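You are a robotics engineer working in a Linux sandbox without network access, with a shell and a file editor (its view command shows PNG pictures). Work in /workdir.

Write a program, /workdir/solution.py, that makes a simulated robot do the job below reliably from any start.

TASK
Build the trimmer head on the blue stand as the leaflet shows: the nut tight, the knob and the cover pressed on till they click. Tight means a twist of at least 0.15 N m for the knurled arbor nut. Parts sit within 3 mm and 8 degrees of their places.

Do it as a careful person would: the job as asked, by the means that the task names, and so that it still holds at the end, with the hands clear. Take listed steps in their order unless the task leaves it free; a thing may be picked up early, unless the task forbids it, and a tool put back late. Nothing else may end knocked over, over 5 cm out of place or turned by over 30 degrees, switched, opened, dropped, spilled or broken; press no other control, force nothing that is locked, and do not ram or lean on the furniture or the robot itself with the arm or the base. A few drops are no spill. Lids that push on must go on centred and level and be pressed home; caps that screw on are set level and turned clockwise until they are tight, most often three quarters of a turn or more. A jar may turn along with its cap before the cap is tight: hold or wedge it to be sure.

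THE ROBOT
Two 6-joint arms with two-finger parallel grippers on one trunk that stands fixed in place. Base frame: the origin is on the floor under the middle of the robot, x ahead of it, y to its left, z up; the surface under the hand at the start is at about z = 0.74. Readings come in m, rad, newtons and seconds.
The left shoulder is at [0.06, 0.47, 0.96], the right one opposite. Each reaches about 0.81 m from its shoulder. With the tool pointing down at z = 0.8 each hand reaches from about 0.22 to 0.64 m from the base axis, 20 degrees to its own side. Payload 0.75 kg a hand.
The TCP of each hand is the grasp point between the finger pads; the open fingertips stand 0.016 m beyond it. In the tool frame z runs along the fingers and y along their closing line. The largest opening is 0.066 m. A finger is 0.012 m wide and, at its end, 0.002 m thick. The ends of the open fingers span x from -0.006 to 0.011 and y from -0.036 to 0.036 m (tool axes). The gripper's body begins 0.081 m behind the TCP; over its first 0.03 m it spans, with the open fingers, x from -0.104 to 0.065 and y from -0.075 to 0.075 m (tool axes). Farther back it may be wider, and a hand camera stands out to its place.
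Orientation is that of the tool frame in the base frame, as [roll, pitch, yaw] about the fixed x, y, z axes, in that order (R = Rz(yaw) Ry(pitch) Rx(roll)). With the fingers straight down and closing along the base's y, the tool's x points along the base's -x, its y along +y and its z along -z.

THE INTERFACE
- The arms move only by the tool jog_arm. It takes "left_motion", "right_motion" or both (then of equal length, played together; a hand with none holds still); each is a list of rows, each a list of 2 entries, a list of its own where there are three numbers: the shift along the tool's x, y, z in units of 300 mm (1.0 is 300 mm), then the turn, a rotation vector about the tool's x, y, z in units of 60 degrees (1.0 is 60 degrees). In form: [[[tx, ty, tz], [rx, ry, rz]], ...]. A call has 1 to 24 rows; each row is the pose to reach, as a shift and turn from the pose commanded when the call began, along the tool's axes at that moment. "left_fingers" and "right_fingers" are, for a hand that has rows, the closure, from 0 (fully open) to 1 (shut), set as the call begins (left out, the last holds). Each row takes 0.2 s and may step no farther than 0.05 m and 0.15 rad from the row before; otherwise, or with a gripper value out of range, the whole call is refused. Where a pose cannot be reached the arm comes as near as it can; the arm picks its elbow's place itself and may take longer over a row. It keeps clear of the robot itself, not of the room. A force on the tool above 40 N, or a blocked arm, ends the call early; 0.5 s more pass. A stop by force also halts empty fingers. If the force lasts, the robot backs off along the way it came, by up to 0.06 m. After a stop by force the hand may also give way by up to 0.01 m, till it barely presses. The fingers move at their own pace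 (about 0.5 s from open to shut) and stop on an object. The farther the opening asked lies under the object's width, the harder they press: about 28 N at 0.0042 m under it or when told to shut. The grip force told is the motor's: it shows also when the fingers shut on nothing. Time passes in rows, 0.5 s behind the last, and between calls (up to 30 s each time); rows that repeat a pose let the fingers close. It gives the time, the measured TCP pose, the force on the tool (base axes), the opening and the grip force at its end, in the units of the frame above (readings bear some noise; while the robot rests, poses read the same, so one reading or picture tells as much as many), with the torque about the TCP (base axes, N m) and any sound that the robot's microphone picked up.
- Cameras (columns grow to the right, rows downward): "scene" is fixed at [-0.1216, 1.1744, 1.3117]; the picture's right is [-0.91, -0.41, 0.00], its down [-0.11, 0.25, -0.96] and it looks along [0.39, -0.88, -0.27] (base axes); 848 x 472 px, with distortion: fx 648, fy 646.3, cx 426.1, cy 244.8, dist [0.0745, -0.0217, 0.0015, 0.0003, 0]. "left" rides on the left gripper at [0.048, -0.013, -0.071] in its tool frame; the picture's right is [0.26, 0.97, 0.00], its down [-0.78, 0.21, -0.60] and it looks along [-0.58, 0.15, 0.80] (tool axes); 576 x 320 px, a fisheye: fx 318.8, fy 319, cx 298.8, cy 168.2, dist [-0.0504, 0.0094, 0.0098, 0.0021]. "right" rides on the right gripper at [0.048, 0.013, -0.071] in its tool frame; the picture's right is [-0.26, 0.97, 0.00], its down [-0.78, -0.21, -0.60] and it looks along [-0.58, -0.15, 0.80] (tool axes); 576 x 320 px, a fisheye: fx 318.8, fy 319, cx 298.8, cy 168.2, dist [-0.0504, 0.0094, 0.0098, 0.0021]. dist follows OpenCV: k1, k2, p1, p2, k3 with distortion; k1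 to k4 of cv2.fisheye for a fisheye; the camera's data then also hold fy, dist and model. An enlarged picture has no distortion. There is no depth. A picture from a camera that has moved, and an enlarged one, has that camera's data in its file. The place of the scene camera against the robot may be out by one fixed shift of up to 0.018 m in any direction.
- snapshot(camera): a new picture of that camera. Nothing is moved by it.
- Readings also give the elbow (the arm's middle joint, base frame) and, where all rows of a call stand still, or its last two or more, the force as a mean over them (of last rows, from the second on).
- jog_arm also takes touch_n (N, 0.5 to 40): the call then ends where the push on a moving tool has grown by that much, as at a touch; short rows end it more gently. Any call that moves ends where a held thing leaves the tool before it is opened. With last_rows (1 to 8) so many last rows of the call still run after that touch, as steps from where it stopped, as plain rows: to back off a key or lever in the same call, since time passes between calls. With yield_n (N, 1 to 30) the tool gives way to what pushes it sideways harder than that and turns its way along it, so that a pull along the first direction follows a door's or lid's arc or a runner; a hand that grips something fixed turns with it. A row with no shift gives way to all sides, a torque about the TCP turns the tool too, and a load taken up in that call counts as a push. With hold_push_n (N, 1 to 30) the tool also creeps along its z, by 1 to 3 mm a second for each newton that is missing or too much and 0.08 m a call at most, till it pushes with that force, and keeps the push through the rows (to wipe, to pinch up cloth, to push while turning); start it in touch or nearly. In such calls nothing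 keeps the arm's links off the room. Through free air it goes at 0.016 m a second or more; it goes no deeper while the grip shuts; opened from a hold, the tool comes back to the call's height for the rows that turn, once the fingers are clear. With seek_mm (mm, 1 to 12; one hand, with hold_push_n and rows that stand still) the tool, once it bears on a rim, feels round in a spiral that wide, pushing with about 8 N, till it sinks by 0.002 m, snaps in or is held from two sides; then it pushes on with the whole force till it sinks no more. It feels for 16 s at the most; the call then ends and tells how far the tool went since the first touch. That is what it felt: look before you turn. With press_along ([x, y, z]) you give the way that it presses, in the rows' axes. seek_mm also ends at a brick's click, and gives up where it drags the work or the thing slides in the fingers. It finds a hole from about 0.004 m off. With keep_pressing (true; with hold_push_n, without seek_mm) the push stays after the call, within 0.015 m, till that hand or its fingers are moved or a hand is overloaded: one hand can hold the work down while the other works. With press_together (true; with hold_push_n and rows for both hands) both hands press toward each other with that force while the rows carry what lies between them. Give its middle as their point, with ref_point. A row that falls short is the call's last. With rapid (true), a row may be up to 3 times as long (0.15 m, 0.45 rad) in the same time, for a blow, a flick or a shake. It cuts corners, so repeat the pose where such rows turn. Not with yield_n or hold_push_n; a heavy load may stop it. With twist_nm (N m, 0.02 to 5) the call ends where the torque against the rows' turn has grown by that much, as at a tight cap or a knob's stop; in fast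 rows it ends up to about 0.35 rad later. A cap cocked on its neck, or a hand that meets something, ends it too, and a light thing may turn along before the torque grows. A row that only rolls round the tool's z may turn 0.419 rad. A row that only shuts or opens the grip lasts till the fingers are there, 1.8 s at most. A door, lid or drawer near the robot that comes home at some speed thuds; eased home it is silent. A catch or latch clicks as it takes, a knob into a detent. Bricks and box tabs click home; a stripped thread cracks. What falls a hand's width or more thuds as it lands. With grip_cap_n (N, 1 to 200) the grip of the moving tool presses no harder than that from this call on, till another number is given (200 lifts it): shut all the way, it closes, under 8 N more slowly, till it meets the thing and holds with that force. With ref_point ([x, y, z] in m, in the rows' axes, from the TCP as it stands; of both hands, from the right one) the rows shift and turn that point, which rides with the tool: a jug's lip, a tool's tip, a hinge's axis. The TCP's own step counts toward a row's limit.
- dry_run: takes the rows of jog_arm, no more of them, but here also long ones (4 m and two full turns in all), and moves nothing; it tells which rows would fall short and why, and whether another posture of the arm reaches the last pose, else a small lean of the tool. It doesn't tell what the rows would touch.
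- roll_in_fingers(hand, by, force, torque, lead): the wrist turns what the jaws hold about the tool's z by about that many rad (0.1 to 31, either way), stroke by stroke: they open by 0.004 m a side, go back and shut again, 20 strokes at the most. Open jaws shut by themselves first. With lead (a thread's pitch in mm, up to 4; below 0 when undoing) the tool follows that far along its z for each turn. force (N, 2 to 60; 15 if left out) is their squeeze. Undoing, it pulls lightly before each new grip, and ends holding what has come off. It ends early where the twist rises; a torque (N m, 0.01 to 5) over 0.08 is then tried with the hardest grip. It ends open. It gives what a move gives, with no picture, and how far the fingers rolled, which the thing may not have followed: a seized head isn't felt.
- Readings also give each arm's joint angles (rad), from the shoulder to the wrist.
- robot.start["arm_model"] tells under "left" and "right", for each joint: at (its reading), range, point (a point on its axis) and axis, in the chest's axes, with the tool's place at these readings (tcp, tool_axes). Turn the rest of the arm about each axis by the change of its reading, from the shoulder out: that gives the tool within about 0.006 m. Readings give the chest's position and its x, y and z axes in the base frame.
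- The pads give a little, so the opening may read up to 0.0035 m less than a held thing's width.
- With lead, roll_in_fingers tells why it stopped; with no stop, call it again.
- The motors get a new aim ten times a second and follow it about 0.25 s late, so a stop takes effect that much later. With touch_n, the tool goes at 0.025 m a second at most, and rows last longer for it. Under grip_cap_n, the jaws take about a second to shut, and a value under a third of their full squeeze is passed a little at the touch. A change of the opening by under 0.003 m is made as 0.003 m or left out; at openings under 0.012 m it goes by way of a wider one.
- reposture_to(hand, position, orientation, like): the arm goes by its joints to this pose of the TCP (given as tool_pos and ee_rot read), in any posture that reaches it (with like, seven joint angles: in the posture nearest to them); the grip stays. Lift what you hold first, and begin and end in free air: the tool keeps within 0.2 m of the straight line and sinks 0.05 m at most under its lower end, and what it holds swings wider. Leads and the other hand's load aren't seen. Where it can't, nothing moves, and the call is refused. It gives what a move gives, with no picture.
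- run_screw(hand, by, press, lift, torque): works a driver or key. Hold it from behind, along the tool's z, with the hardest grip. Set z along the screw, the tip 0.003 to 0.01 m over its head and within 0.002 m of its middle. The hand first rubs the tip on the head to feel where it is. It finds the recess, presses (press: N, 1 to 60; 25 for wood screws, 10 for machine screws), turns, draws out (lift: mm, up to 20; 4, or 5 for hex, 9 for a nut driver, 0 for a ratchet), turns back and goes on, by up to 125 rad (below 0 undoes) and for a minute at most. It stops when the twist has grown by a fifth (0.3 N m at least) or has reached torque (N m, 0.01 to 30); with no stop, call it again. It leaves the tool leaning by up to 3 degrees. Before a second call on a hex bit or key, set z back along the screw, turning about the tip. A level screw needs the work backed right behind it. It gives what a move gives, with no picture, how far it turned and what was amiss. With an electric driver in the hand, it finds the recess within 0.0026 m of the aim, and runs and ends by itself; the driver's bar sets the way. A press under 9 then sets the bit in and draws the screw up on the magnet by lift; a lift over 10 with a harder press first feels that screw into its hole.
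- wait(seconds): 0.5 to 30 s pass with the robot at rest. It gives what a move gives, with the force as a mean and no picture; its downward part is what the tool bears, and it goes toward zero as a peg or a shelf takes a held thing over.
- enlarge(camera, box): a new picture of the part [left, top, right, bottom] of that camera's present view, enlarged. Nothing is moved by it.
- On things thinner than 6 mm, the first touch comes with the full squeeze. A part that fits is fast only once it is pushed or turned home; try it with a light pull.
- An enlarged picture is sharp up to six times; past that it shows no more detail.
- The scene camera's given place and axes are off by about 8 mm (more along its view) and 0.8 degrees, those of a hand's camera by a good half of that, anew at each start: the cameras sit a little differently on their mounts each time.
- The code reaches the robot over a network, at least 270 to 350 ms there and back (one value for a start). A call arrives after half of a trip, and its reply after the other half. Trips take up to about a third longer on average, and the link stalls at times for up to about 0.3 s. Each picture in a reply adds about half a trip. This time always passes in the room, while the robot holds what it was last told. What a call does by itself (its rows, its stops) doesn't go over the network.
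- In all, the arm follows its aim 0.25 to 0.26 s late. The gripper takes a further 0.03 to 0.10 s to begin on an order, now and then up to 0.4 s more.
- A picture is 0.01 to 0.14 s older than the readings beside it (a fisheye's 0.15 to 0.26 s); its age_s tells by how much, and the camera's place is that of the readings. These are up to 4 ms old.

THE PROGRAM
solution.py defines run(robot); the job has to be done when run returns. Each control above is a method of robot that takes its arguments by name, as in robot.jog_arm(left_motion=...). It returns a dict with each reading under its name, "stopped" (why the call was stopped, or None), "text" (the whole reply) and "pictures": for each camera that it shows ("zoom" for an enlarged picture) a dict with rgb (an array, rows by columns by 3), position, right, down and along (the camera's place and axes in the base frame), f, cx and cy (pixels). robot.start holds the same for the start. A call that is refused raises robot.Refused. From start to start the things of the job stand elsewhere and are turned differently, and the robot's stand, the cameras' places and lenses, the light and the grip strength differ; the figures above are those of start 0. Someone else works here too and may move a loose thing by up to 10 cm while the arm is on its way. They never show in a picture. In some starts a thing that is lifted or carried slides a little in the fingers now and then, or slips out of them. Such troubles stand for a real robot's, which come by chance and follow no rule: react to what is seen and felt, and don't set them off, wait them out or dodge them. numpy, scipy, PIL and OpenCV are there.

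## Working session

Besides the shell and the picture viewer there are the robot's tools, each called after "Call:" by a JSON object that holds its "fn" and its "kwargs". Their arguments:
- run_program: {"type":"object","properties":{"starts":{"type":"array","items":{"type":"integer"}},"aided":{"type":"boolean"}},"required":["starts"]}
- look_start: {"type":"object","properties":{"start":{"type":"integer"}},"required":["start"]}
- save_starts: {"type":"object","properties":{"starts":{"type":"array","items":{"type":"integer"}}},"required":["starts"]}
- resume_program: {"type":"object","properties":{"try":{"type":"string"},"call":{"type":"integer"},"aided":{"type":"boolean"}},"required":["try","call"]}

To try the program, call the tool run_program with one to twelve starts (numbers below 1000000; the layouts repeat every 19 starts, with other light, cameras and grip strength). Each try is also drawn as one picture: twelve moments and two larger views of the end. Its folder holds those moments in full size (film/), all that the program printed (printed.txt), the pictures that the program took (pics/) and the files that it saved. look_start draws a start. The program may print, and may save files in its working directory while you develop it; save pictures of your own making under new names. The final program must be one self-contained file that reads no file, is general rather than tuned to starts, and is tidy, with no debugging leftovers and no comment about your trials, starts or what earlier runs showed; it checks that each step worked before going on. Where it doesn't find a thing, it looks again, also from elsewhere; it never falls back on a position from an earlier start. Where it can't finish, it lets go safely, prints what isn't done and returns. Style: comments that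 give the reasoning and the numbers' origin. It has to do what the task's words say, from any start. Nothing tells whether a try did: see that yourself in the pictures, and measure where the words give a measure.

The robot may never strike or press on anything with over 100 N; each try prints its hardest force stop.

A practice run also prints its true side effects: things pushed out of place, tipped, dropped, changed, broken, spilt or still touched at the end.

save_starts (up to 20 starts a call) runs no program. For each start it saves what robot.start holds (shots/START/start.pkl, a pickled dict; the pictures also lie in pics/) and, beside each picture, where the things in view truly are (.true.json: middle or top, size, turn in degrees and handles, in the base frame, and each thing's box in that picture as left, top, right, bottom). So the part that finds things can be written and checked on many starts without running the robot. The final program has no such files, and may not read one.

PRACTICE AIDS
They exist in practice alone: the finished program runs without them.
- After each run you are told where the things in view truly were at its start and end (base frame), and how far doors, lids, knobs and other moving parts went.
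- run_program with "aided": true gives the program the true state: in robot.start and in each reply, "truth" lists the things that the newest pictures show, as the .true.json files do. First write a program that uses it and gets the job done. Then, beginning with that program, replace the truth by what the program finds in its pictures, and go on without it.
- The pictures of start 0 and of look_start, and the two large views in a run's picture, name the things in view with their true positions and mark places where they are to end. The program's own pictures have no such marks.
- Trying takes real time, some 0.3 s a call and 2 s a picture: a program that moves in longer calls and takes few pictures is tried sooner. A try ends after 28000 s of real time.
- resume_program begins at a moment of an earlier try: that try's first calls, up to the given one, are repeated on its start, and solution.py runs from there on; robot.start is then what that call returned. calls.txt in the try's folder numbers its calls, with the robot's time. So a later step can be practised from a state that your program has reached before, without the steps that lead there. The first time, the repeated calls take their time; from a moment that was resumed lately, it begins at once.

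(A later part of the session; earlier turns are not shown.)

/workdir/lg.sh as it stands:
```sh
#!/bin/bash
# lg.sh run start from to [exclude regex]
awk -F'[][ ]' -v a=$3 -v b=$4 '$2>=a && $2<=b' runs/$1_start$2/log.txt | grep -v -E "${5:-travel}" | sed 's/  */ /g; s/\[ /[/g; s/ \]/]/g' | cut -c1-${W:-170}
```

Call:
{"fn": "run_program", "kwargs": {"starts": [0,1,3,5,7,8,12,17,2,6,14,16], "aided": true}}

```text
start 0: the program ran to its end; ended at 1576 s after 658 calls; force stops 0; side effects: none; picture: runs/032_start0/film.png
truly, at the start (base frame, m): arbor stand middle [0.446, 0.033, 0.766], turned -2.0 degrees; head housing middle [0.525, 0.275, 0.77], turned -133.0 degrees; line eyelet middle [0.324, 0.24, 0.745], turned 158.0 degrees; line eyelet middle [0.327, 0.016, 0.75], turned -173.0 degrees; clamp washer middle [0.43, 0.35, 0.758], turned -114.0 degrees; bump spring middle [0.346, -0.144, 0.763], turned 82.0 degrees; wound line spool middle [0.445, -0.172, 0.774], turned 46.0 degrees; knurled arbor nut middle [0.449, 0.172, 0.757], turned -102.0 degrees; bump knob middle [0.287, -0.103, 0.757], turned -65.0 degrees; head cover middle [0.413, -0.292, 0.761], turned -100.0 degrees; housing board middle [0.458, 0.272, 0.748], turned -114.0 degrees; spool board middle [0.376, -0.194, 0.744], turned -97.0 degrees
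truly, at the end (base frame, m): arbor stand middle [0.448, 0.047, 0.766], turned 9.0 degrees; head housing middle [0.449, 0.047, 0.791], turned -171.0 degrees; line eyelet middle [0.403, 0.04, 0.793], turned 9.0 degrees; line eyelet middle [0.493, 0.055, 0.793], turned -171.0 degrees; clamp washer middle [0.449, 0.046, 0.776], turned -83.0 degrees; wound line spool middle [0.447, 0.048, 0.807], turned 110.0 degrees; knurled arbor nut middle [0.448, 0.047, 0.786], turned -106.0 degrees; bump knob middle [0.447, 0.048, 0.835], turned -169.0 degrees; head cover middle [0.449, 0.047, 0.817], turned 11.0 degrees; green work t-shirt middle [0.611, -0.506, 0.8], its own corners (two of the hem, then the upper outer ends) [[0.656, -0.427, 0.747], [0.633, -0.465, 0.746], [0.577, -0.426, 0.763], [0.594, -0.423, 0.746]], the middle of its top edge [0.601, -0.524, 0.841], 10% lying open; housing board middle [0.458, 0.272, 0.748], turned -114.0 degrees; small laundry basket middle [0.606, -0.513, 0.785], turned -97.0 degrees; spool board middle [0.376, -0.194, 0.744], turned -97.0 degrees
 shover20[-30  19]+++ eye:l0F _0 eye:l45F _44++++++ shovel6[ 45 -25] shovel6[ 44 -26] T=1576 n=658 cpu=125

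start 1: the program ran to its end; ended at 1406 s after 635 calls; force stops 0; side effects: none; picture: runs/032_start1/film.png
truly, at the start (base frame, m): arbor stand middle [0.508, -0.002, 0.766], turned 177.0 degrees; head housing middle [0.499, 0.142, 0.77], turned 179.0 degrees; line eyelet middle [0.331, 0.199, 0.749], turned -101.0 degrees; line eyelet middle [0.421, 0.127, 0.75], turned -49.0 degrees; clamp washer middle [0.388, 0.309, 0.758], turned -92.0 degrees; bump spring middle [0.342, -0.307, 0.763], turned -42.0 degrees; wound line spool middle [0.528, -0.148, 0.772], turned -130.0 degrees; knurled arbor nut middle [0.376, 0.072, 0.748], turned -169.0 degrees; bump knob middle [0.353, -0.104, 0.76], turned 176.0 degrees; head cover middle [0.447, -0.287, 0.761], turned -177.0 degrees; housing board middle [0.444, 0.247, 0.748], turned -92.0 degrees; spool board middle [0.426, -0.213, 0.744], turned -92.0 degrees; trimmer head leaflet middle [0.706, -0.016, 0.873], turned -90.0 degrees
truly, at the end (base frame, m): arbor stand middle [0.507, 0.001, 0.766], turned 178.0 degrees; head housing middle [0.508, 0.001, 0.791], turned 178.0 degrees; line eyelet middle [0.462, 0.003, 0.793], turned -2.0 degrees; clamp washer middle [0.507, 0.002, 0.776], turned 175.0 degrees; bump spring middle [0.506, 0.002, 0.792], turned -89.0 degrees; wound line spool middle [0.506, 0.002, 0.807], turned -55.0 degrees; knurled arbor nut middle [0.507, 0.001, 0.786], turned -119.0 degrees; bump knob middle [0.506, 0.002, 0.835], turned 139.0 degrees; head cover middle [0.508, 0.001, 0.817], turned -93.0 degrees; housing board middle [0.443, 0.248, 0.748], turned -92.0 degrees; spool board middle [0.426, -0.213, 0.744], turned -92.0 degrees
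 nut:l0 _0 shover30[-120   30]+++ eye:l0 _0++++++ shovel18[135 -31] !601 left arm does not reach [ ! shovel18[135 -29] T=1405 n=635 cpu=114

start 3: the program ran to its end; ended at 1290 s after 588 calls; force stops 0; side effects: none; picture: runs/032_start3/film.png
truly, at the start (base frame, m): arbor stand middle [0.478, -0.036, 0.766], turned 93.0 degrees; head housing middle [0.54, 0.22, 0.77], turned 73.0 degrees; line eyelet middle [0.531, 0.118, 0.759], turned 72.0 degrees; line eyelet middle [0.391, 0.119, 0.759], turned -130.0 degrees; clamp washer middle [0.393, 0.262, 0.758], turned -86.0 degrees; bump spring middle [0.397, -0.198, 0.763], turned 42.0 degrees; wound line spool middle [0.566, -0.155, 0.774], turned -78.0 degrees; knurled arbor nut middle [0.443, 0.099, 0.757], turned -72.0 degrees; bump knob middle [0.415, -0.262, 0.76], turned 79.0 degrees; head cover middle [0.537, -0.327, 0.761], turned 121.0 degrees; housing board middle [0.455, 0.206, 0.748], turned -86.0 degrees; spool board middle [0.484, -0.253, 0.744], turned -86.0 degrees
truly, at the end (base frame, m): arbor stand middle [0.482, -0.037, 0.766], turned 98.0 degrees; head housing middle [0.482, -0.037, 0.791], turned 99.0 degrees; line eyelet middle [0.475, 0.007, 0.793], turned 99.0 degrees; line eyelet middle [0.489, -0.082, 0.793], turned 99.0 degrees; clamp washer middle [0.482, -0.037, 0.776], turned -180.0 degrees; bump spring middle [0.481, -0.037, 0.792], turned 36.0 degrees; wound line spool middle [0.48, -0.038, 0.807], turned -60.0 degrees; knurled arbor nut middle [0.482, -0.037, 0.786], turned -71.0 degrees; bump knob middle [0.48, -0.038, 0.835], turned 70.0 degrees; head cover middle [0.482, -0.037, 0.817], turned 160.0 degrees; spool board middle [0.484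, -0.253, 0.744], turned -86.0 degrees; housing board middle [0.455, 0.206, 0.748], turned -86.0 degrees
 shover20[-70 -10]++++ eye:l0 _0+++++ shover6[82  3] T=1289 n=588 cpu=106

start 5: the program ran to its end; ended at 1530 s after 684 calls; force stops 0; side effects: none; picture: runs/032_start5/film.png
truly, at the start (base frame, m): arbor stand middle [0.56, 0.057, 0.766], turned 104.0 degrees; head housing middle [0.52, 0.361, 0.769], turned 168.0 degrees; line eyelet middle [0.56, 0.213, 0.745], turned 110.0 degrees; line eyelet middle [0.427, 0.099, 0.75], turned 134.0 degrees; clamp washer middle [0.368, 0.332, 0.758], turned -77.0 degrees; bump spring middle [0.498, -0.08, 0.763], turned 98.0 degrees; wound line spool middle [0.585, -0.101, 0.774], turned -80.0 degrees; knurled arbor nut middle [0.416, 0.157, 0.748], turned 140.0 degrees; bump knob middle [0.472, -0.162, 0.76], turned 103.0 degrees; head cover middle [0.625, -0.217, 0.761], turned 176.0 degrees; housing board middle [0.438, 0.287, 0.748], turned -77.0 degrees; spool board middle [0.56, -0.166, 0.744], turned -80.0 degrees
truly, at the end (base frame, m): arbor stand middle [0.561, 0.055, 0.766], turned 108.0 degrees; head housing middle [0.561, 0.055, 0.791], turned 108.0 degrees; line eyelet middle [0.547, 0.098, 0.793], turned 108.0 degrees; line eyelet middle [0.574, 0.012, 0.793], turned 108.0 degrees; clamp washer middle [0.561, 0.055, 0.776], turned -175.0 degrees; bump spring middle [0.56, 0.055, 0.792], turned 141.0 degrees; wound line spool middle [0.559, 0.055, 0.807], turned -66.0 degrees; knurled arbor nut middle [0.561, 0.055, 0.786], turned 176.0 degrees; bump knob middle [0.559, 0.055, 0.835], turned 171.0 degrees; head cover middle [0.561, 0.055, 0.817], turned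 -129.0 degrees; housing board middle [0.437, 0.279, 0.748], turned -75.0 degrees
 eye:l0F _1 shovel30[-150  -10]+++ eye:l10F _11 eye:l40F !358 fingers did not close on t! !361 eyelet is not where it was! eye:l40F _50++++++ shovel26[156   8] T=1530 n=684 cpu=132

start 7: the program ran to its end; ended at 1525 s after 669 calls; force stops 0; side effects: none; picture: runs/032_start7/film.png
truly, at the start (base frame, m): arbor stand middle [0.491, -0.013, 0.766], turned -174.0 degrees; head housing middle [0.507, 0.311, 0.769], turned 1.0 degrees; line eyelet middle [0.363, 0.217, 0.759], turned 134.0 degrees; line eyelet middle [0.448, 0.146, 0.759], turned 95.0 degrees; clamp washer middle [0.352, 0.276, 0.758], turned -78.0 degrees; bump spring middle [0.401, -0.126, 0.753], turned -145.0 degrees; wound line spool middle [0.541, -0.161, 0.774], turned -72.0 degrees; knurled arbor nut middle [0.394, 0.001, 0.748], turned 85.0 degrees; bump knob middle [0.458, -0.24, 0.76], turned -166.0 degrees; head cover middle [0.537, -0.339, 0.761], turned 7.0 degrees; housing board middle [0.422, 0.23, 0.748], turned -78.0 degrees; spool board middle [0.527, -0.229, 0.744], turned -72.0 degrees; trimmer head leaflet middle [0.719, 0.097, 0.873], turned -84.0 degrees
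truly, at the end (base frame, m): arbor stand middle [0.493, -0.014, 0.766], turned -171.0 degrees; head housing middle [0.494, -0.014, 0.791], turned -170.0 degrees; line eyelet middle [0.538, -0.007, 0.793], turned 10.0 degrees; line eyelet middle [0.449, -0.023, 0.793], turned 10.0 degrees; clamp washer middle [0.493, -0.014, 0.776], turned -163.0 degrees; bump spring middle [0.492, -0.014, 0.792], turned 46.0 degrees; wound line spool middle [0.492, -0.015, 0.807], turned -44.0 degrees; knurled arbor nut middle [0.493, -0.014, 0.786], turned 77.0 degrees; bump knob middle [0.492, -0.015, 0.835], turned -155.0 degrees; head cover middle [0.494, -0.014, 0.817], turned 49.0 degrees; housing board middle [0.422, 0.23, 0.748], turned -78.0 degrees; spool board middle [0.527, -0.23, 0.744], turned -72.0 degrees
 nut:r10 _10 shovel30[-90 -20]+++++ spr:r10 _10 spr:l50 _42 spr:r10 !471 spring is not where it was!++++ shover11[101  20] T=1525 n=669 cpu=114

start 8: the program ran to its end; ended at 1392 s after 615 calls; force stops 0; side effects: none; picture: runs/032_start8/film.png
truly, at the start (base frame, m): arbor stand middle [0.49, -0.019, 0.766], turned -101.0 degrees; head housing middle [0.602, 0.26, 0.77], turned -15.0 degrees; line eyelet middle [0.611, 0.137, 0.759], turned 153.0 degrees; line eyelet middle [0.515, 0.076, 0.75], turned 83.0 degrees; clamp washer middle [0.495, 0.269, 0.758], turned -100.0 degrees; bump spring middle [0.395, -0.144, 0.763], turned 19.0 degrees; wound line spool middle [0.52, -0.156, 0.774], turned 157.0 degrees; knurled arbor nut middle [0.504, 0.188, 0.757], turned -124.0 degrees; bump knob middle [0.356, -0.272, 0.758], turned 30.0 degrees; head cover middle [0.479, -0.372, 0.761], turned -35.0 degrees; spool board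 middle [0.457, -0.253, 0.744], turned -100.0 degrees; housing board middle [0.541, 0.199, 0.748], turned -100.0 degrees
truly, at the end (base frame, m): arbor stand middle [0.487, -0.024, 0.766], turned -97.0 degrees; head housing middle [0.487, -0.023, 0.791], turned -98.0 degrees; line eyelet middle [0.481, -0.068, 0.793], turned 82.0 degrees; line eyelet middle [0.493, 0.021, 0.793], turned 82.0 degrees; clamp washer middle [0.488, -0.024, 0.776], turned -178.0 degrees; bump spring middle [0.486, -0.023, 0.792], turned 26.0 degrees; wound line spool middle [0.485, -0.024, 0.807], turned 173.0 degrees; knurled arbor nut middle [0.487, -0.024, 0.786], turned -122.0 degrees; bump knob middle [0.485, -0.024, 0.835], turned -92.0 degrees; head cover middle [0.487, -0.023, 0.817], turned 178.0 degrees; spool board middle [0.457, -0.253, 0.744], turned -100.0 degrees
 shovel30[-90 -20]++++ eye:l30F _31+++++ shover11[100  22] T=1391 n=615 cpu=93

start 12: the program ran to its end; ended at 1323 s after 579 calls; force stops 0; side effects: none; picture: runs/032_start12/film.png
truly, at the start (base frame, m): arbor stand middle [0.477, -0.2, 0.766], turned -31.0 degrees; head housing middle [0.541, 0.044, 0.77], turned 108.0 degrees; line eyelet middle [0.563, -0.094, 0.749], turned -110.0 degrees; line eyelet middle [0.379, -0.044, 0.759], turned 114.0 degrees; clamp washer middle [0.439, 0.113, 0.758], turned -104.0 degrees; bump spring middle [0.261, -0.465, 0.763], turned -97.0 degrees; wound line spool middle [0.419, -0.321, 0.774], turned -16.0 degrees; knurled arbor nut middle [0.452, -0.081, 0.748], turned -68.0 degrees; bump knob middle [0.3, -0.42, 0.76], turned -104.0 degrees; head cover middle [0.406, -0.53, 0.758], turned 158.0 degrees; housing board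 middle [0.48, 0.04, 0.748], turned -104.0 degrees; spool board middle [0.365, -0.405, 0.744], turned -104.0 degrees
truly, at the end (base frame, m): arbor stand middle [0.477, -0.2, 0.766], turned -31.0 degrees; head housing middle [0.477, -0.2, 0.791], turned 147.0 degrees; line eyelet middle [0.439, -0.175, 0.793], turned 147.0 degrees; line eyelet middle [0.516, -0.225, 0.793], turned 147.0 degrees; clamp washer middle [0.476, -0.2, 0.776], turned -166.0 degrees; bump spring middle [0.476, -0.2, 0.792], turned -51.0 degrees; wound line spool middle [0.476, -0.2, 0.807], turned -20.0 degrees; knurled arbor nut middle [0.477, -0.2, 0.786], turned -116.0 degrees; bump knob middle [0.476, -0.2, 0.835], turned -52.0 degrees; head cover middle [0.477, -0.2, 0.817], turned 123.0 degrees; spool board middle [0.365, -0.405, 0.744], turned -104.0 degrees
+ was:l0 _1 !150 e is no way to take the wa! !152 e is no way to take the wa! !154 e is no way to take the wa! !156 e is no way to take the wa! !158 e is no way to take the wa!++ eye:r30 _29 eye:l45 _46++++++ T=1322 n=579 cpu=133

start 17: the program ran to its end; ended at 1468 s after 620 calls; force stops 0; side effects: none; picture: runs/032_start17/film.png
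truly, at the start (base frame, m): arbor stand middle [0.453, -0.088, 0.766], turned 131.0 degrees; head housing middle [0.493, 0.127, 0.769], turned -14.0 degrees; line eyelet middle [0.323, 0.169, 0.759], turned 76.0 degrees; line eyelet middle [0.314, -0.009, 0.75], turned -101.0 degrees; clamp washer middle [0.342, 0.209, 0.758], turned -94.0 degrees; bump spring middle [0.252, -0.364, 0.754], turned 74.0 degrees; wound line spool middle [0.433, -0.264, 0.774], turned -176.0 degrees; knurled arbor nut middle [0.399, 0.077, 0.757], turned 79.0 degrees; bump knob middle [0.318, -0.193, 0.758], turned -15.0 degrees; head cover middle [0.274, -0.295, 0.76], turned 177.0 degrees; housing board middle [0.396, 0.146, 0.748], turned -94.0 degrees; spool board middle [0.368, -0.313, 0.744], turned -94.0 degrees; trimmer head leaflet middle [0.675, -0.082, 0.873], turned -95.0 degrees
truly, at the end (base frame, m): arbor stand middle [0.452, -0.089, 0.766], turned 131.0 degrees; head housing middle [0.452, -0.089, 0.791], turned -49.0 degrees; line eyelet middle [0.482, -0.123, 0.793], turned 131.0 degrees; line eyelet middle [0.423, -0.054, 0.793], turned -49.0 degrees; clamp washer middle [0.452, -0.088, 0.776], turned -120.0 degrees; wound line spool middle [0.452, -0.088, 0.807], turned -163.0 degrees; knurled arbor nut middle [0.452, -0.089, 0.786], turned 54.0 degrees; bump knob middle [0.452, -0.088, 0.835], turned -60.0 degrees; head cover middle [0.452, -0.089, 0.817], turned 48.0 degrees; spool board middle [0.368, -0.313, 0.744], turned -94.0 degrees; green work t-shirt middle [0.634, -0.613, 0.8], its own corners (two of the hem, then the upper outer ends) [[0.673, -0.531, 0.747], [0.653, -0.571, 0.746], [0.594, -0.536, 0.763], [0.611, -0.531, 0.746]], the middle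 of its top edge [0.625, -0.632, 0.841], 10% lying open; housing board middle [0.396, 0.146, 0.748], turned -94.0 degrees; small laundry basket middle [0.629, -0.62, 0.785], turned -94.0 degrees
+ was:l10 _10+++ eye:l0F _1+ spr:r33 _60++++ T=1467 n=620 cpu=130

start 2: the program ran to its end; ended at 1420 s after 600 calls; force stops 0; side effects: none; picture: runs/032_start2/film.png
truly, at the start (base frame, m): arbor stand middle [0.417, -0.171, 0.766], turned -162.0 degrees; head housing middle [0.562, 0.063, 0.77], turned 157.0 degrees; line eyelet middle [0.398, 0.085, 0.75], turned -60.0 degrees; line eyelet middle [0.416, -0.014, 0.759], turned -121.0 degrees; clamp washer middle [0.473, 0.131, 0.758], turned -120.0 degrees; bump spring middle [0.266, -0.328, 0.763], turned 82.0 degrees; wound line spool middle [0.366, -0.342, 0.774], turned -85.0 degrees; knurled arbor nut middle [0.394, 0.035, 0.757], turned 112.0 degrees; bump knob middle [0.304, -0.258, 0.76], turned -134.0 degrees; head cover middle [0.26, -0.467, 0.759], turned 79.0 degrees; housing board middle [0.492, 0.05, 0.748], turned -120.0 degrees; spool board middle [0.259, -0.347, 0.744], turned -120.0 degrees; trimmer head leaflet middle [0.612, -0.287, 0.873], turned -118.0 degrees
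truly, at the end (base frame, m): arbor stand middle [0.416, -0.172, 0.766], turned -163.0 degrees; head housing middle [0.417, -0.172, 0.791], turned 17.0 degrees; line eyelet middle [0.374, -0.185, 0.793], turned 16.0 degrees; line eyelet middle [0.461, -0.158, 0.793], turned -163.0 degrees; clamp washer middle [0.416, -0.171, 0.776], turned -161.0 degrees; bump spring middle [0.416, -0.172, 0.792], turned 97.0 degrees; wound line spool middle [0.416, -0.171, 0.807], turned -83.0 degrees; knurled arbor nut middle [0.416, -0.172, 0.786], turned 117.0 degrees; bump knob middle [0.416, -0.171, 0.835], turned -132.0 degrees; head cover middle [0.417, -0.172, 0.817], turned 37.0 degrees; spool board middle [0.259, -0.347, 0.744], turned -120.0 degrees; green work t-shirt middle [0.361, -0.735, 0.8], its own corners (two of the hem, then the upper outer ends) [[0.433, -0.679, 0.747], [0.398, -0.705, 0.746], [0.36, -0.648, 0.763], [0.378, -0.651, 0.746]], the middle of its top edge [0.345, -0.747, 0.841], 10% lying open; small laundry basket middle [0.354, -0.738, 0.785], turned -120.0 degrees; trimmer head leaflet middle [0.612, -0.287, 0.873], turned -118.0 degrees
 hou:l30 _30+ was:l0 _1++++++++ T=1420 n=600 cpu=107

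start 6: the program ran to its end; ended at 1324 s after 570 calls; force stops 0; side effects: none; picture: runs/032_start6/film.png
truly, at the start (base frame, m): arbor stand middle [0.426, -0.083, 0.766], turned 16.0 degrees; head housing middle [0.473, 0.226, 0.77], turned -86.0 degrees; line eyelet middle [0.347, 0.166, 0.759], turned -64.0 degrees; line eyelet middle [0.331, 0.103, 0.759], turned 64.0 degrees; clamp washer middle [0.36, 0.22, 0.758], turned -96.0 degrees; bump spring middle [0.278, -0.165, 0.763], turned 78.0 degrees; wound line spool middle [0.348, -0.225, 0.774], turned -21.0 degrees; knurled arbor nut middle [0.422, 0.05, 0.757], turned -73.0 degrees; bump knob middle [0.222, -0.337, 0.76], turned -110.0 degrees; head cover middle [0.407, -0.382, 0.758], turned 36.0 degrees; spool board middle [0.322, -0.283, 0.744], turned -100.0 degrees; housing board middle [0.41, 0.154, 0.748], turned -96.0 degrees; trimmer head leaflet middle [0.685, -0.016, 0.873], turned -91.0 degrees; green work t-shirt middle [0.554, -0.62, 0.8], its own corners (two of the hem, then the upper outer ends) [[0.604, -0.544, 0.747], [0.579, -0.58, 0.746], [0.524, -0.539, 0.763], [0.542, -0.536, 0.746]], the middle of its top edge [0.543, -0.637, 0.841], 10% lying open
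truly, at the end (base frame, m): arbor stand middle [0.425, -0.084, 0.766], turned 15.0 degrees; head housing middle [0.425, -0.084, 0.791], turned -165.0 degrees; line eyelet middle [0.469, -0.072, 0.793], turned 16.0 degrees; line eyelet middle [0.382, -0.096, 0.793], turned -166.0 degrees; clamp washer middle [0.425, -0.084, 0.776], turned -139.0 degrees; bump spring middle [0.426, -0.083, 0.792], turned 72.0 degrees; wound line spool middle [0.425, -0.084, 0.807], turned -12.0 degrees; knurled arbor nut middle [0.425, -0.084, 0.786], turned -72.0 degrees; bump knob middle [0.425, -0.084, 0.835], turned 112.0 degrees; head cover middle [0.425, -0.084, 0.817], turned 3.0 degrees; spool board middle [0.322, -0.283, 0.744], turned -100.0 degrees; green work t-shirt middle [0.554, -0.62, 0.8], its own corners (two of the hem, then the upper outer ends) [[0.604, -0.544, 0.747], [0.579, -0.58, 0.746], [0.524, -0.539, 0.763], [0.542, -0.536, 0.746]], the middle of its top edge [0.543, -0.637, 0.841], 10% lying open; small laundry basket middle [0.549, -0.626, 0.785], turned -101.0 degrees; housing board middle [0.41, 0.154, 0.748], turned -96.0 degrees
+ was:l0 _0+++++++ cov:r9 !525 cover is not where it was!+ T=1324 n=570 cpu=97

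start 14: the program ran to its end; ended at 485 s after 162 calls; force stops 0; side effects: none; picture: runs/032_start14/film.png
truly, at the start (base frame, m): arbor stand middle [0.536, 0.024, 0.766], turned 45.0 degrees; head housing middle [0.735, 0.17, 0.769], turned -177.0 degrees; line eyelet middle [0.606, 0.266, 0.759], turned -142.0 degrees; line eyelet middle [0.595, 0.183, 0.759], turned 119.0 degrees; clamp washer middle [0.63, 0.295, 0.758], turned -122.0 degrees; bump spring middle [0.427, -0.088, 0.763], turned -154.0 degrees; wound line spool middle [0.509, -0.121, 0.774], turned -35.0 degrees; knurled arbor nut middle [0.551, 0.192, 0.757], turned -21.0 degrees; bump knob middle [0.297, -0.215, 0.76], turned 168.0 degrees; head cover middle [0.416, -0.263, 0.761], turned 139.0 degrees; spool board middle [0.425, -0.175, 0.744], turned -121.0 degrees; housing board middle [0.648, 0.214, 0.748], turned -122.0 degrees
truly, at the end (base frame, m): arbor stand middle [0.454, 0.082, 0.766], turned 33.0 degrees; head housing middle [0.735, 0.17, 0.769], turned -177.0 degrees; line eyelet middle [0.606, 0.266, 0.759], turned -142.0 degrees; line eyelet middle [0.595, 0.183, 0.759], turned 119.0 degrees; clamp washer middle [0.63, 0.295, 0.758], turned -122.0 degrees; bump spring middle [0.427, -0.088, 0.763], turned -154.0 degrees; wound line spool middle [0.509, -0.121, 0.774], turned -35.0 degrees; knurled arbor nut middle [0.551, 0.192, 0.757], turned -21.0 degrees; bump knob middle [0.297, -0.215, 0.76], turned 168.0 degrees; head cover middle [0.416, -0.263, 0.761], turned 139.0 degrees; green work t-shirt middle [0.523, -0.564, 0.8], its own corners (two of the hem, then the upper outer ends) [[0.596, -0.509, 0.747], [0.56, -0.535, 0.746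], [0.523, -0.477, 0.763], [0.54, -0.48, 0.746]], the middle of its top edge [0.507, -0.576, 0.841], 10% lying open; small laundry basket middle [0.516, -0.568, 0.785], turned -121.0 degrees; spool board middle [0.425, -0.175, 0.744], turned -121.0 degrees
Not done: housing, washer, nut, eyelet, eyelet, spring, spool, knob, cover. Last trouble: there is no way to take the housing from where it lies
 shover40[-79  60] !133 e is no way to take the ho! !137 e is no way to take the ho! !141 e is no way to take the ho! !145 e is no way to take the ho! !149 e is no way to take the ho! !153 e is no way to take the ho! !157 e is no way to take the ho! !161 e is no way to take the ho! T=484 n=162 cpu=99

start 16: the program ran to its end; ended at 1425 s after 599 calls; force stops 0; side effects: none; picture: runs/032_start16/film.png
truly, at the start (base frame, m): arbor stand middle [0.449, -0.105, 0.766], turned 89.0 degrees; head housing middle [0.484, 0.133, 0.77], turned -124.0 degrees; line eyelet middle [0.382, 0.145, 0.759], turned -163.0 degrees; line eyelet middle [0.387, 0.057, 0.759], turned 157.0 degrees; clamp washer middle [0.401, 0.214, 0.758], turned -102.0 degrees; bump spring middle [0.303, -0.37, 0.763], turned -109.0 degrees; wound line spool middle [0.463, -0.252, 0.774], turned -107.0 degrees; knurled arbor nut middle [0.326, -0.045, 0.748], turned 152.0 degrees; bump knob middle [0.319, -0.221, 0.76], turned -79.0 degrees; head cover middle [0.436, -0.365, 0.761], turned -93.0 degrees; spool board middle [0.383, -0.303, 0.744], turned -103.0 degrees; housing board middle [0.445, 0.143, 0.748], turned -102.0 degrees; trimmer head leaflet middle [0.691, -0.029, 0.873], turned -98.0 degrees
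truly, at the end (base frame, m): arbor stand middle [0.448, -0.105, 0.766], turned 89.0 degrees; head housing middle [0.448, -0.105, 0.791], turned -92.0 degrees; line eyelet middle [0.446, -0.151, 0.793], turned 88.0 degrees; line eyelet middle [0.449, -0.06, 0.793], turned 88.0 degrees; clamp washer middle [0.448, -0.105, 0.776], turned -150.0 degrees; bump spring middle [0.449, -0.106, 0.792], turned -96.0 degrees; wound line spool middle [0.449, -0.106, 0.807], turned -124.0 degrees; knurled arbor nut middle [0.448, -0.105, 0.786], turned 128.0 degrees; bump knob middle [0.449, -0.106, 0.835], turned -82.0 degrees; head cover middle [0.448, -0.105, 0.817], turned -149.0 degrees; spool board middle [0.383, -0.303, 0.744], turned -103.0 degrees; green work t-shirt middle [0.574, -0.642, 0.8], its own corners (two of the hem, then the upper outer ends) [[0.624, -0.566, 0.747], [0.599, -0.602, 0.746], [0.545, -0.56, 0.763], [0.562, -0.557, 0.746]], the middle of its top edge [0.562, -0.658, 0.841], 10% lying open; small laundry basket middle [0.568, -0.648, 0.785], turned -102.0 degrees
 hou:l40 !107 fingers did not close on t! !116 housing is not where it wa!+ was:l0 _0++ eye:l0 _0++++++ T=1424 n=599 cpu=107
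```

```bash
cd /workdir; ./lg.sh 032 14 130 133 | cut -c1-150; grep boards runs/032_start14/log.txt | sed 's/array//g; s/  */ /g' | cut -c1-200;  echo; W=330 ./lg.sh 032 16 94 116 'travel|sta0'; echo; ./lg.sh 032 12 150 150 | head -1; ./lg.sh 032 12 160 162; echo;  W=330 ./lg.sh 032 5 344 361; echo; ./lg.sh 032 7 468 475; grep -m3 -A2 "## nut" runs/032_start7/log.txt | head -0; ./lg.sh 032 6 525 531
```

```text
[131 378] see l sta0.77/609 sta0.77/604 d [-0.1 0.1 -0.1 0. 0. -0.9] err [-0.3 4.2 -0.4] tilt 0/0 yaw 33/33 
[133 383] see l hou0.84/461 hou0.84/461 d [-0.3 0.5 -0.8 0. 0.1 0.1] err [-1.3 3.9 -1.8] tilt 11/10 yaw 3/-177 
[133 383] ## !133 e is no way to take the ho!
[91 282] boards [(([191.7, 179.3]), ([ 429.2, -160.3]), 59), (([219.2, 177.1]), ([645.4, 219. ]), 59)] [([0.648, 0.214, 0.748], -122.0), ([0.425, -0.175, 0.744], -121.0)]

[105 299] lower |[0.3 0.5 22.3] F0 |[0.2 -0.2 20.3] F1 |[-0.7 0.9 14.6] F1 |[-0.6 0.4 12.8] F1 |[0.4 -0.5 11.6] F1 |[-0.4 -0.3 8.7] F1 |[0.3 0.6 4.9] F1 |[-0.2 0.1 1.2] F0 |[0.8 -0.1 1.7] F2 |[0.4 -0.3 -1.5] F1
[106 300] grip 0.0 24.5 [-1.5 0.4 -0.9]
[107 302] ## !107 fingers did not close on t!
[116 330] ## !116 housing is not where it wa!
[116 330] see l hou0.06/519 hou0.08/523 hou0.09/465 hou0.16/448 hou0.16/351 hou0.18/377 d LOST 

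[150 381] see r was0.79/181 d [-1.2 -1.3 -3. 0.6 0.9 -0.] err [-4. 1.5 -0.1] tilt 0/0 yaw -22/-126 
[160 403] see r was0.80/174 d [-0.2 -0. 0.6 0. -0. 0.] err [-4. 0.9 0.2] tilt 0/0 yaw -22/-126 
[160 403] ## was:r0
[162 407] see r was0.85/176 d [0.4 0.5 -0.5 -0. 0. 0.] err [-3.5 1.4 -0.3] tilt 0/0 yaw -22/-126 

[345 775] see l eye0.81/175 d [-1.9 2.3 -1.4 0.1 0.1 -0.2] err [2.8 3.8 -1.] tilt 90/90 yaw 150/-84 ends 69
[356 801] lower |[0.8 0.2 13.1] F-0 |[0.6 0.3 10.3] F1 |[1.5 -0.2 7.9] F2 |[2.4 -0.6 5.6] F1 |[1.6 0.1 3.5] F1 |[2.7 -1.1 1.6] F1 |[1.7 -0.4 0.3] F1 |[1.8 -0.3 -1.6] F4 |[2.5 -1. -1.5] F6
[357 802] grip 0.0 25.9 [-2.2 1.2 1.]
[358 804] ## !358 fingers did not close on t!
[361 810] ## !361 eyelet is not where it was!
[361 810] see l eye0.23/208 eye0.23/207 eye0.31/162 d LOST 

[471 1096] ## !471 spring is not where it was!
[471 1096] see r spr0.02/212 spr0.03/205 spr0.03/216 spr0.03/204 spr0.04/194 spr0.04/170 d LOST 
[525 1226] ## !525 cover is not where it was!
[525 1226] see r cov0.05/350 cov0.07/316 cov0.15/294 d LOST 
[527 1232] glance pic 113
[529 1236] examine [444. -404. 757.] cov0.89/433 err [-2.6 -2.1 -0.9] tilt 0/0 yaw 0/36
[531 1238] see r cov0.87/438 d [-0.3 0.2 -0.1 -0. 0.1 0.] err [-2.9 -1.9 -1.1] tilt 0/0 yaw 0/36 
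[531 1238] ## cov:r0
```

```bash
cd /workdir && ls && wc -l src/*
```

```text
build.sh
cal007.pkl
dev
dv.py
ed.py
fing.pkl
lg.sh
lying.pkl
maps.py
maps2.py
mock.py
mont.py
pics
plot.py
runs
shapes_dev.py
shots
solution.py
src
src_ctx3
src_ctx5
standobs.pkl
start0
t1.py
t10.py
t11.py
t12.py
t13.py
t14.py
t15.py
t16.py
t2.py
t3.py
t4.py
t5.py
t6.py
t7.py
t8.py
t9.py
t9b.py
t9c.py
truth.py
v
   114 src/00_head.py
   149 src/10_shape.py
   217 src/15_parts.py
   259 src/20_fit.py
    91 src/25_colour.py
   391 src/30_arm.py
    48 src/40_calibrate.py
    90 src/50_terrain.py
   150 src/60_plan.py
   301 src/70_bench.py
   349 src/80_job.py
  2159 total
```

```bash
cd /workdir && cat src/60_plan.py
```

```text
# -------------------------------------------------------------------------- planning

# How a part is held and seated (mm).
#   grip: height of the point that the fingers aim at; depths: how far their tips may pass it,
#   best first; width: of the part there; on, z: the part that the seat is reckoned from, and
#   the height on it; entry: the height over the seat where the part starts to engage; short:
#   the height from which it may be let slide home; guided: the same if it is held up.
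Handling = namedtuple("Handling", "grip depths width on z entry short guided")
HANDLING = {
    STAND: Handling(23, (3,), 41.5, None, 0, 0, 0, 0),          # by its hub
    HOUSING: Handling(37, (10, 5), 4, STAND, 30, 21.5, 0, 2.2),
    WASHER: Handling(1.5, (6, 4.5, 1.2), 31.8, STAND, 35, 16.5, 10, 10),
    NUT: Handling(8, (5, 2), 20.3, STAND, 47, 4.5, 0, 2.2),     # on the start of the thread
    EYELET: Handling(10, (3, 0), 10, HOUSING, 12.9, 29.1, 9, 12),
    SPRING: Handling(14, (4, -1), 26.6, STAND, 38, 16, 4, 10),
    SPOOL: Handling(33, (5,), 37.7, STAND, 42, 30, 0, 18),
    KNOB: Handling(11, (5,), 39.5, SPOOL, 42, 8, 0, 4),
    COVER: Handling(19, (4.5,), 52.7, HOUSING, 35, 31, 0, 4),
}
SLOT = 45.3 * MM        # from the housing's axis to the middle of a seated eyelet
RELEASE = 8 * MM        # the fingers let go by this much at a seat, where there is little room
REGRIP = 4.0            # the cost of putting a part down and taking it anew
TURNS = np.array([spin(k * np.pi / 12) for k in range(24)])

Grasp = namedtuple("Grasp", "G width opening cost")     # G: the fingertips' pose in the part's frame


def grasps_of(shape):
    """The ways to hold a part. A round part's all close along its y; its turns supply the rest."""
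    how = HANDLING[shape]
    sides = [(np.eye(4), how.width)]
    if shape is HOUSING:        # by its wall, away from the slots
        sides = [(spin(a) @ shift(y=45.8 * MM), how.width) for a in np.r_[-54:55:18, 126:235:18] * DEG]
    elif shape is EYELET:       # by its faces, across its flanges or by its ends
        sides = [(spin(np.pi / 2), how.width), (np.eye(4), 18), (pose(ON_Y[0]), 20)]
    leans = [-50, -45, -40, -30, -20, -10, 0, 10, 20, 30, 40, 45, 50]
    leans = sorted({(lean + 90 * k) % 360 for lean in leans for k in [0, 2, 1, 3][:len(shape.rests)]})
    grasps = []
    for (side, width), facing, lean, depth in product(sides, (0, np.pi), leans, how.depths):
        G = shift(z=how.grip * MM) @ side @ pose(hand_down(facing, lean * DEG)) @ shift(z=depth * MM)
        play = 20 if shape is HOUSING else 14
        grasps.append(Grasp(G, width * MM, min((width + play) * MM, OPEN), 0.6 * how.depths.index(depth)))
    return grasps


def turned_level(T, direction=UP):
    """A round part's pose, turned about its own axis till its y is square to direction."""
    return T @ spin(heading(T[:3, :3].T @ direction))


def handling_costs(arms, terrain, places, grasps, seating=None):
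    """The cost of each arm's holding a part by each grasp at each place. For seats, seating is
    the part's Handling."""
    poses = places[:, None] @ np.array([grasp.G for grasp in grasps])
    openings = np.array([grasp.width + RELEASE if seating else grasp.opening for grasp in grasps])
    openings = np.broadcast_to(openings, poses.shape[:2])
    lean, roll = np.arccos(np.clip(-poses[..., 2, 2], -1, 1)), np.abs(poses[..., 2, 1])
    cost = np.full(poses.shape[:2] + (len(arms),), np.inf)
    # The hand comes down plumb, so the line on which the fingers close has to be nearly level.
    fair = (lean < 62 * DEG) & (roll < 0.35)
    if fair.any():
        above = (seating.entry + 10) * MM if seating else 0.02
        for k, arm in enumerate(arms):
            strain = np.maximum(arm.strain(poses[fair]), arm.strain(lifted(poses[fair], above)))
            cost[fair, k] = (strain + 0.7 * lean[fair] ** 2) * (4 if seating else 1) + 4 * roll[fair]
    if seating:
        poses = lifted(poses, seating.short * MM)
    for opening in np.unique(openings):
        test = np.isfinite(cost).any(2) & (openings == opening)
        cost[test] += terrain.cost(poses[test], opening)[:, None]
    return cost


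class Plan:
    """The cheapest way of a part to one of its seats, or with no seats, to a free spot.

    A part that lies on its side, or that the nearer arm cannot seat, is put down on the way
    and gripped anew. That is a shortest path through places and grasps, found by iteration."""

    def __init__(self, arms, shape, terrain, seats):
        self.arms, self.shape, self.terrain = arms, shape, terrain
        self.grasps = grasps_of(shape)
        seats = list(seats) + [shape.flipped(seat) for seat in seats if shape.either_end]
        self.places = np.array([seat @ TURNS if shape.round else seat for seat in seats]).reshape(-1, 4, 4)
        self.seats = len(self.places)
        self.costs = handling_costs(arms, terrain, self.places, self.grasps, HANDLING[shape])
        self.to_go = np.zeros(self.seats)       # the cost from each place on

    def add_spots(self, upright_only):
        rests = self.shape.rests[:1 + self.shape.either_end] if upright_only else self.shape.rests
        spots = self.terrain.spots(max(self.shape.radius, 0.02), self.arms)
        places = np.array([self.shape.centred(turn[:3, :3] @ R, spot + self.shape.drop(R) * UP)
                           for spot in spots for R in rests for turn in TURNS]).reshape(-1, 4, 4)
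        costs = handling_costs(self.arms, self.terrain, places, self.grasps)
        # A washer is gripped so deep that the fingertips land first; it drops the last bit.
        laying = handling_costs(self.arms, self.terrain, lifted(places, 4 * MM), self.grasps) if self.shape is WASHER else costs
        self.places, self.costs = np.concatenate([self.places, places]), np.concatenate([self.costs, laying])
        self.to_go = np.r_[self.to_go, np.full(len(places), np.inf)]
        if not self.seats:
            self.to_go = np.where(places[:, 2, 2] > 0.9, 0, REGRIP)
            return
        on_end = self.shape.round & (np.abs(places[:, 2, 2]) > 0.9)
        for _ in range(4):
            to_go = REGRIP + (costs + self.once_held()).min((1, 2))
            any_turn = to_go.reshape(-1, len(TURNS)).min(1).repeat(len(TURNS))
            self.to_go[self.seats:] = np.where(on_end, any_turn, to_go)

    def once_held(self):
        """The cost from each arm's holding the part by each grasp on."""
        onward = (self.costs + self.to_go[:, None, None]).min(0, initial=np.inf)
        return onward + [[grasp.cost] for grasp in self.grasps]

    def pick(self, T, terrain, failed):
        """The arm, the grasp and the hand's pose with which to take the part that lies at T;
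        if possible, with the fingers on other sides of it than in the hand poses that failed."""
        starts = turned_level(T) @ TURNS if self.shape.round else T[None]
        narrow = [grasp._replace(opening=grasp.width + 7 * MM) for grasp in self.grasps]
        here = np.array([handling_costs(self.arms, terrain, starts, self.grasps),
                         handling_costs(self.arms, terrain, starts, narrow) + 1])
        poses = starts[:, None] @ np.array([grasp.G for grasp in self.grasps])
        for other in failed:
            here += 3 * (poses[..., :3, 1] @ other[:3, 1])[..., None] ** 8
        if not (here + self.once_held()).min() < here.min() + REGRIP + 1 and len(self.places) == self.seats:
            self.add_spots(upright_only=T[2, 2] > 0.8)
        total = here + self.once_held()
        if np.isinf(total.min()):
            raise Trouble(f"there is no way to take the {self.shape.name} from where it lies")
        kind, start, index, arm = np.unravel_index(total.argmin(), total.shape)
        return self.arms[arm], (self.grasps, narrow)[kind][index], poses[start, index]

    def put(self, arm, may_seat):
        """The hand's pose at the best place for what it holds, and whether that is a seat."""
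        hold = arm.hold
        if self.shape.round:
            hold = turned_level(hold, np.cross([0, 1, 0], hold[:3, 2]))

        def costs(places, seating=None):
            # A part that was gripped deeper than planned may drop by that much.
            grasp = arm.grasp._replace(G=inv(hold))
            return handling_costs([arm], self.terrain, lifted(places, (6 if self.shape is WASHER else 3) * MM), [grasp], seating).ravel()

        total = costs(self.places[:self.seats], HANDLING[self.shape]) + (0 if may_seat else np.inf)
        if np.isinf(total).all() and len(self.places) == self.seats:
            self.add_spots(upright_only=False)
        total = np.r_[total, costs(self.places[self.seats:])] + np.minimum(self.to_go, 10 * REGRIP)
        if np.isinf(total).all():
            raise Trouble(f"there is no place to put the {self.shape.name}")
        return self.places[total.argmin()] @ inv(hold), total.argmin() < self.seats
```

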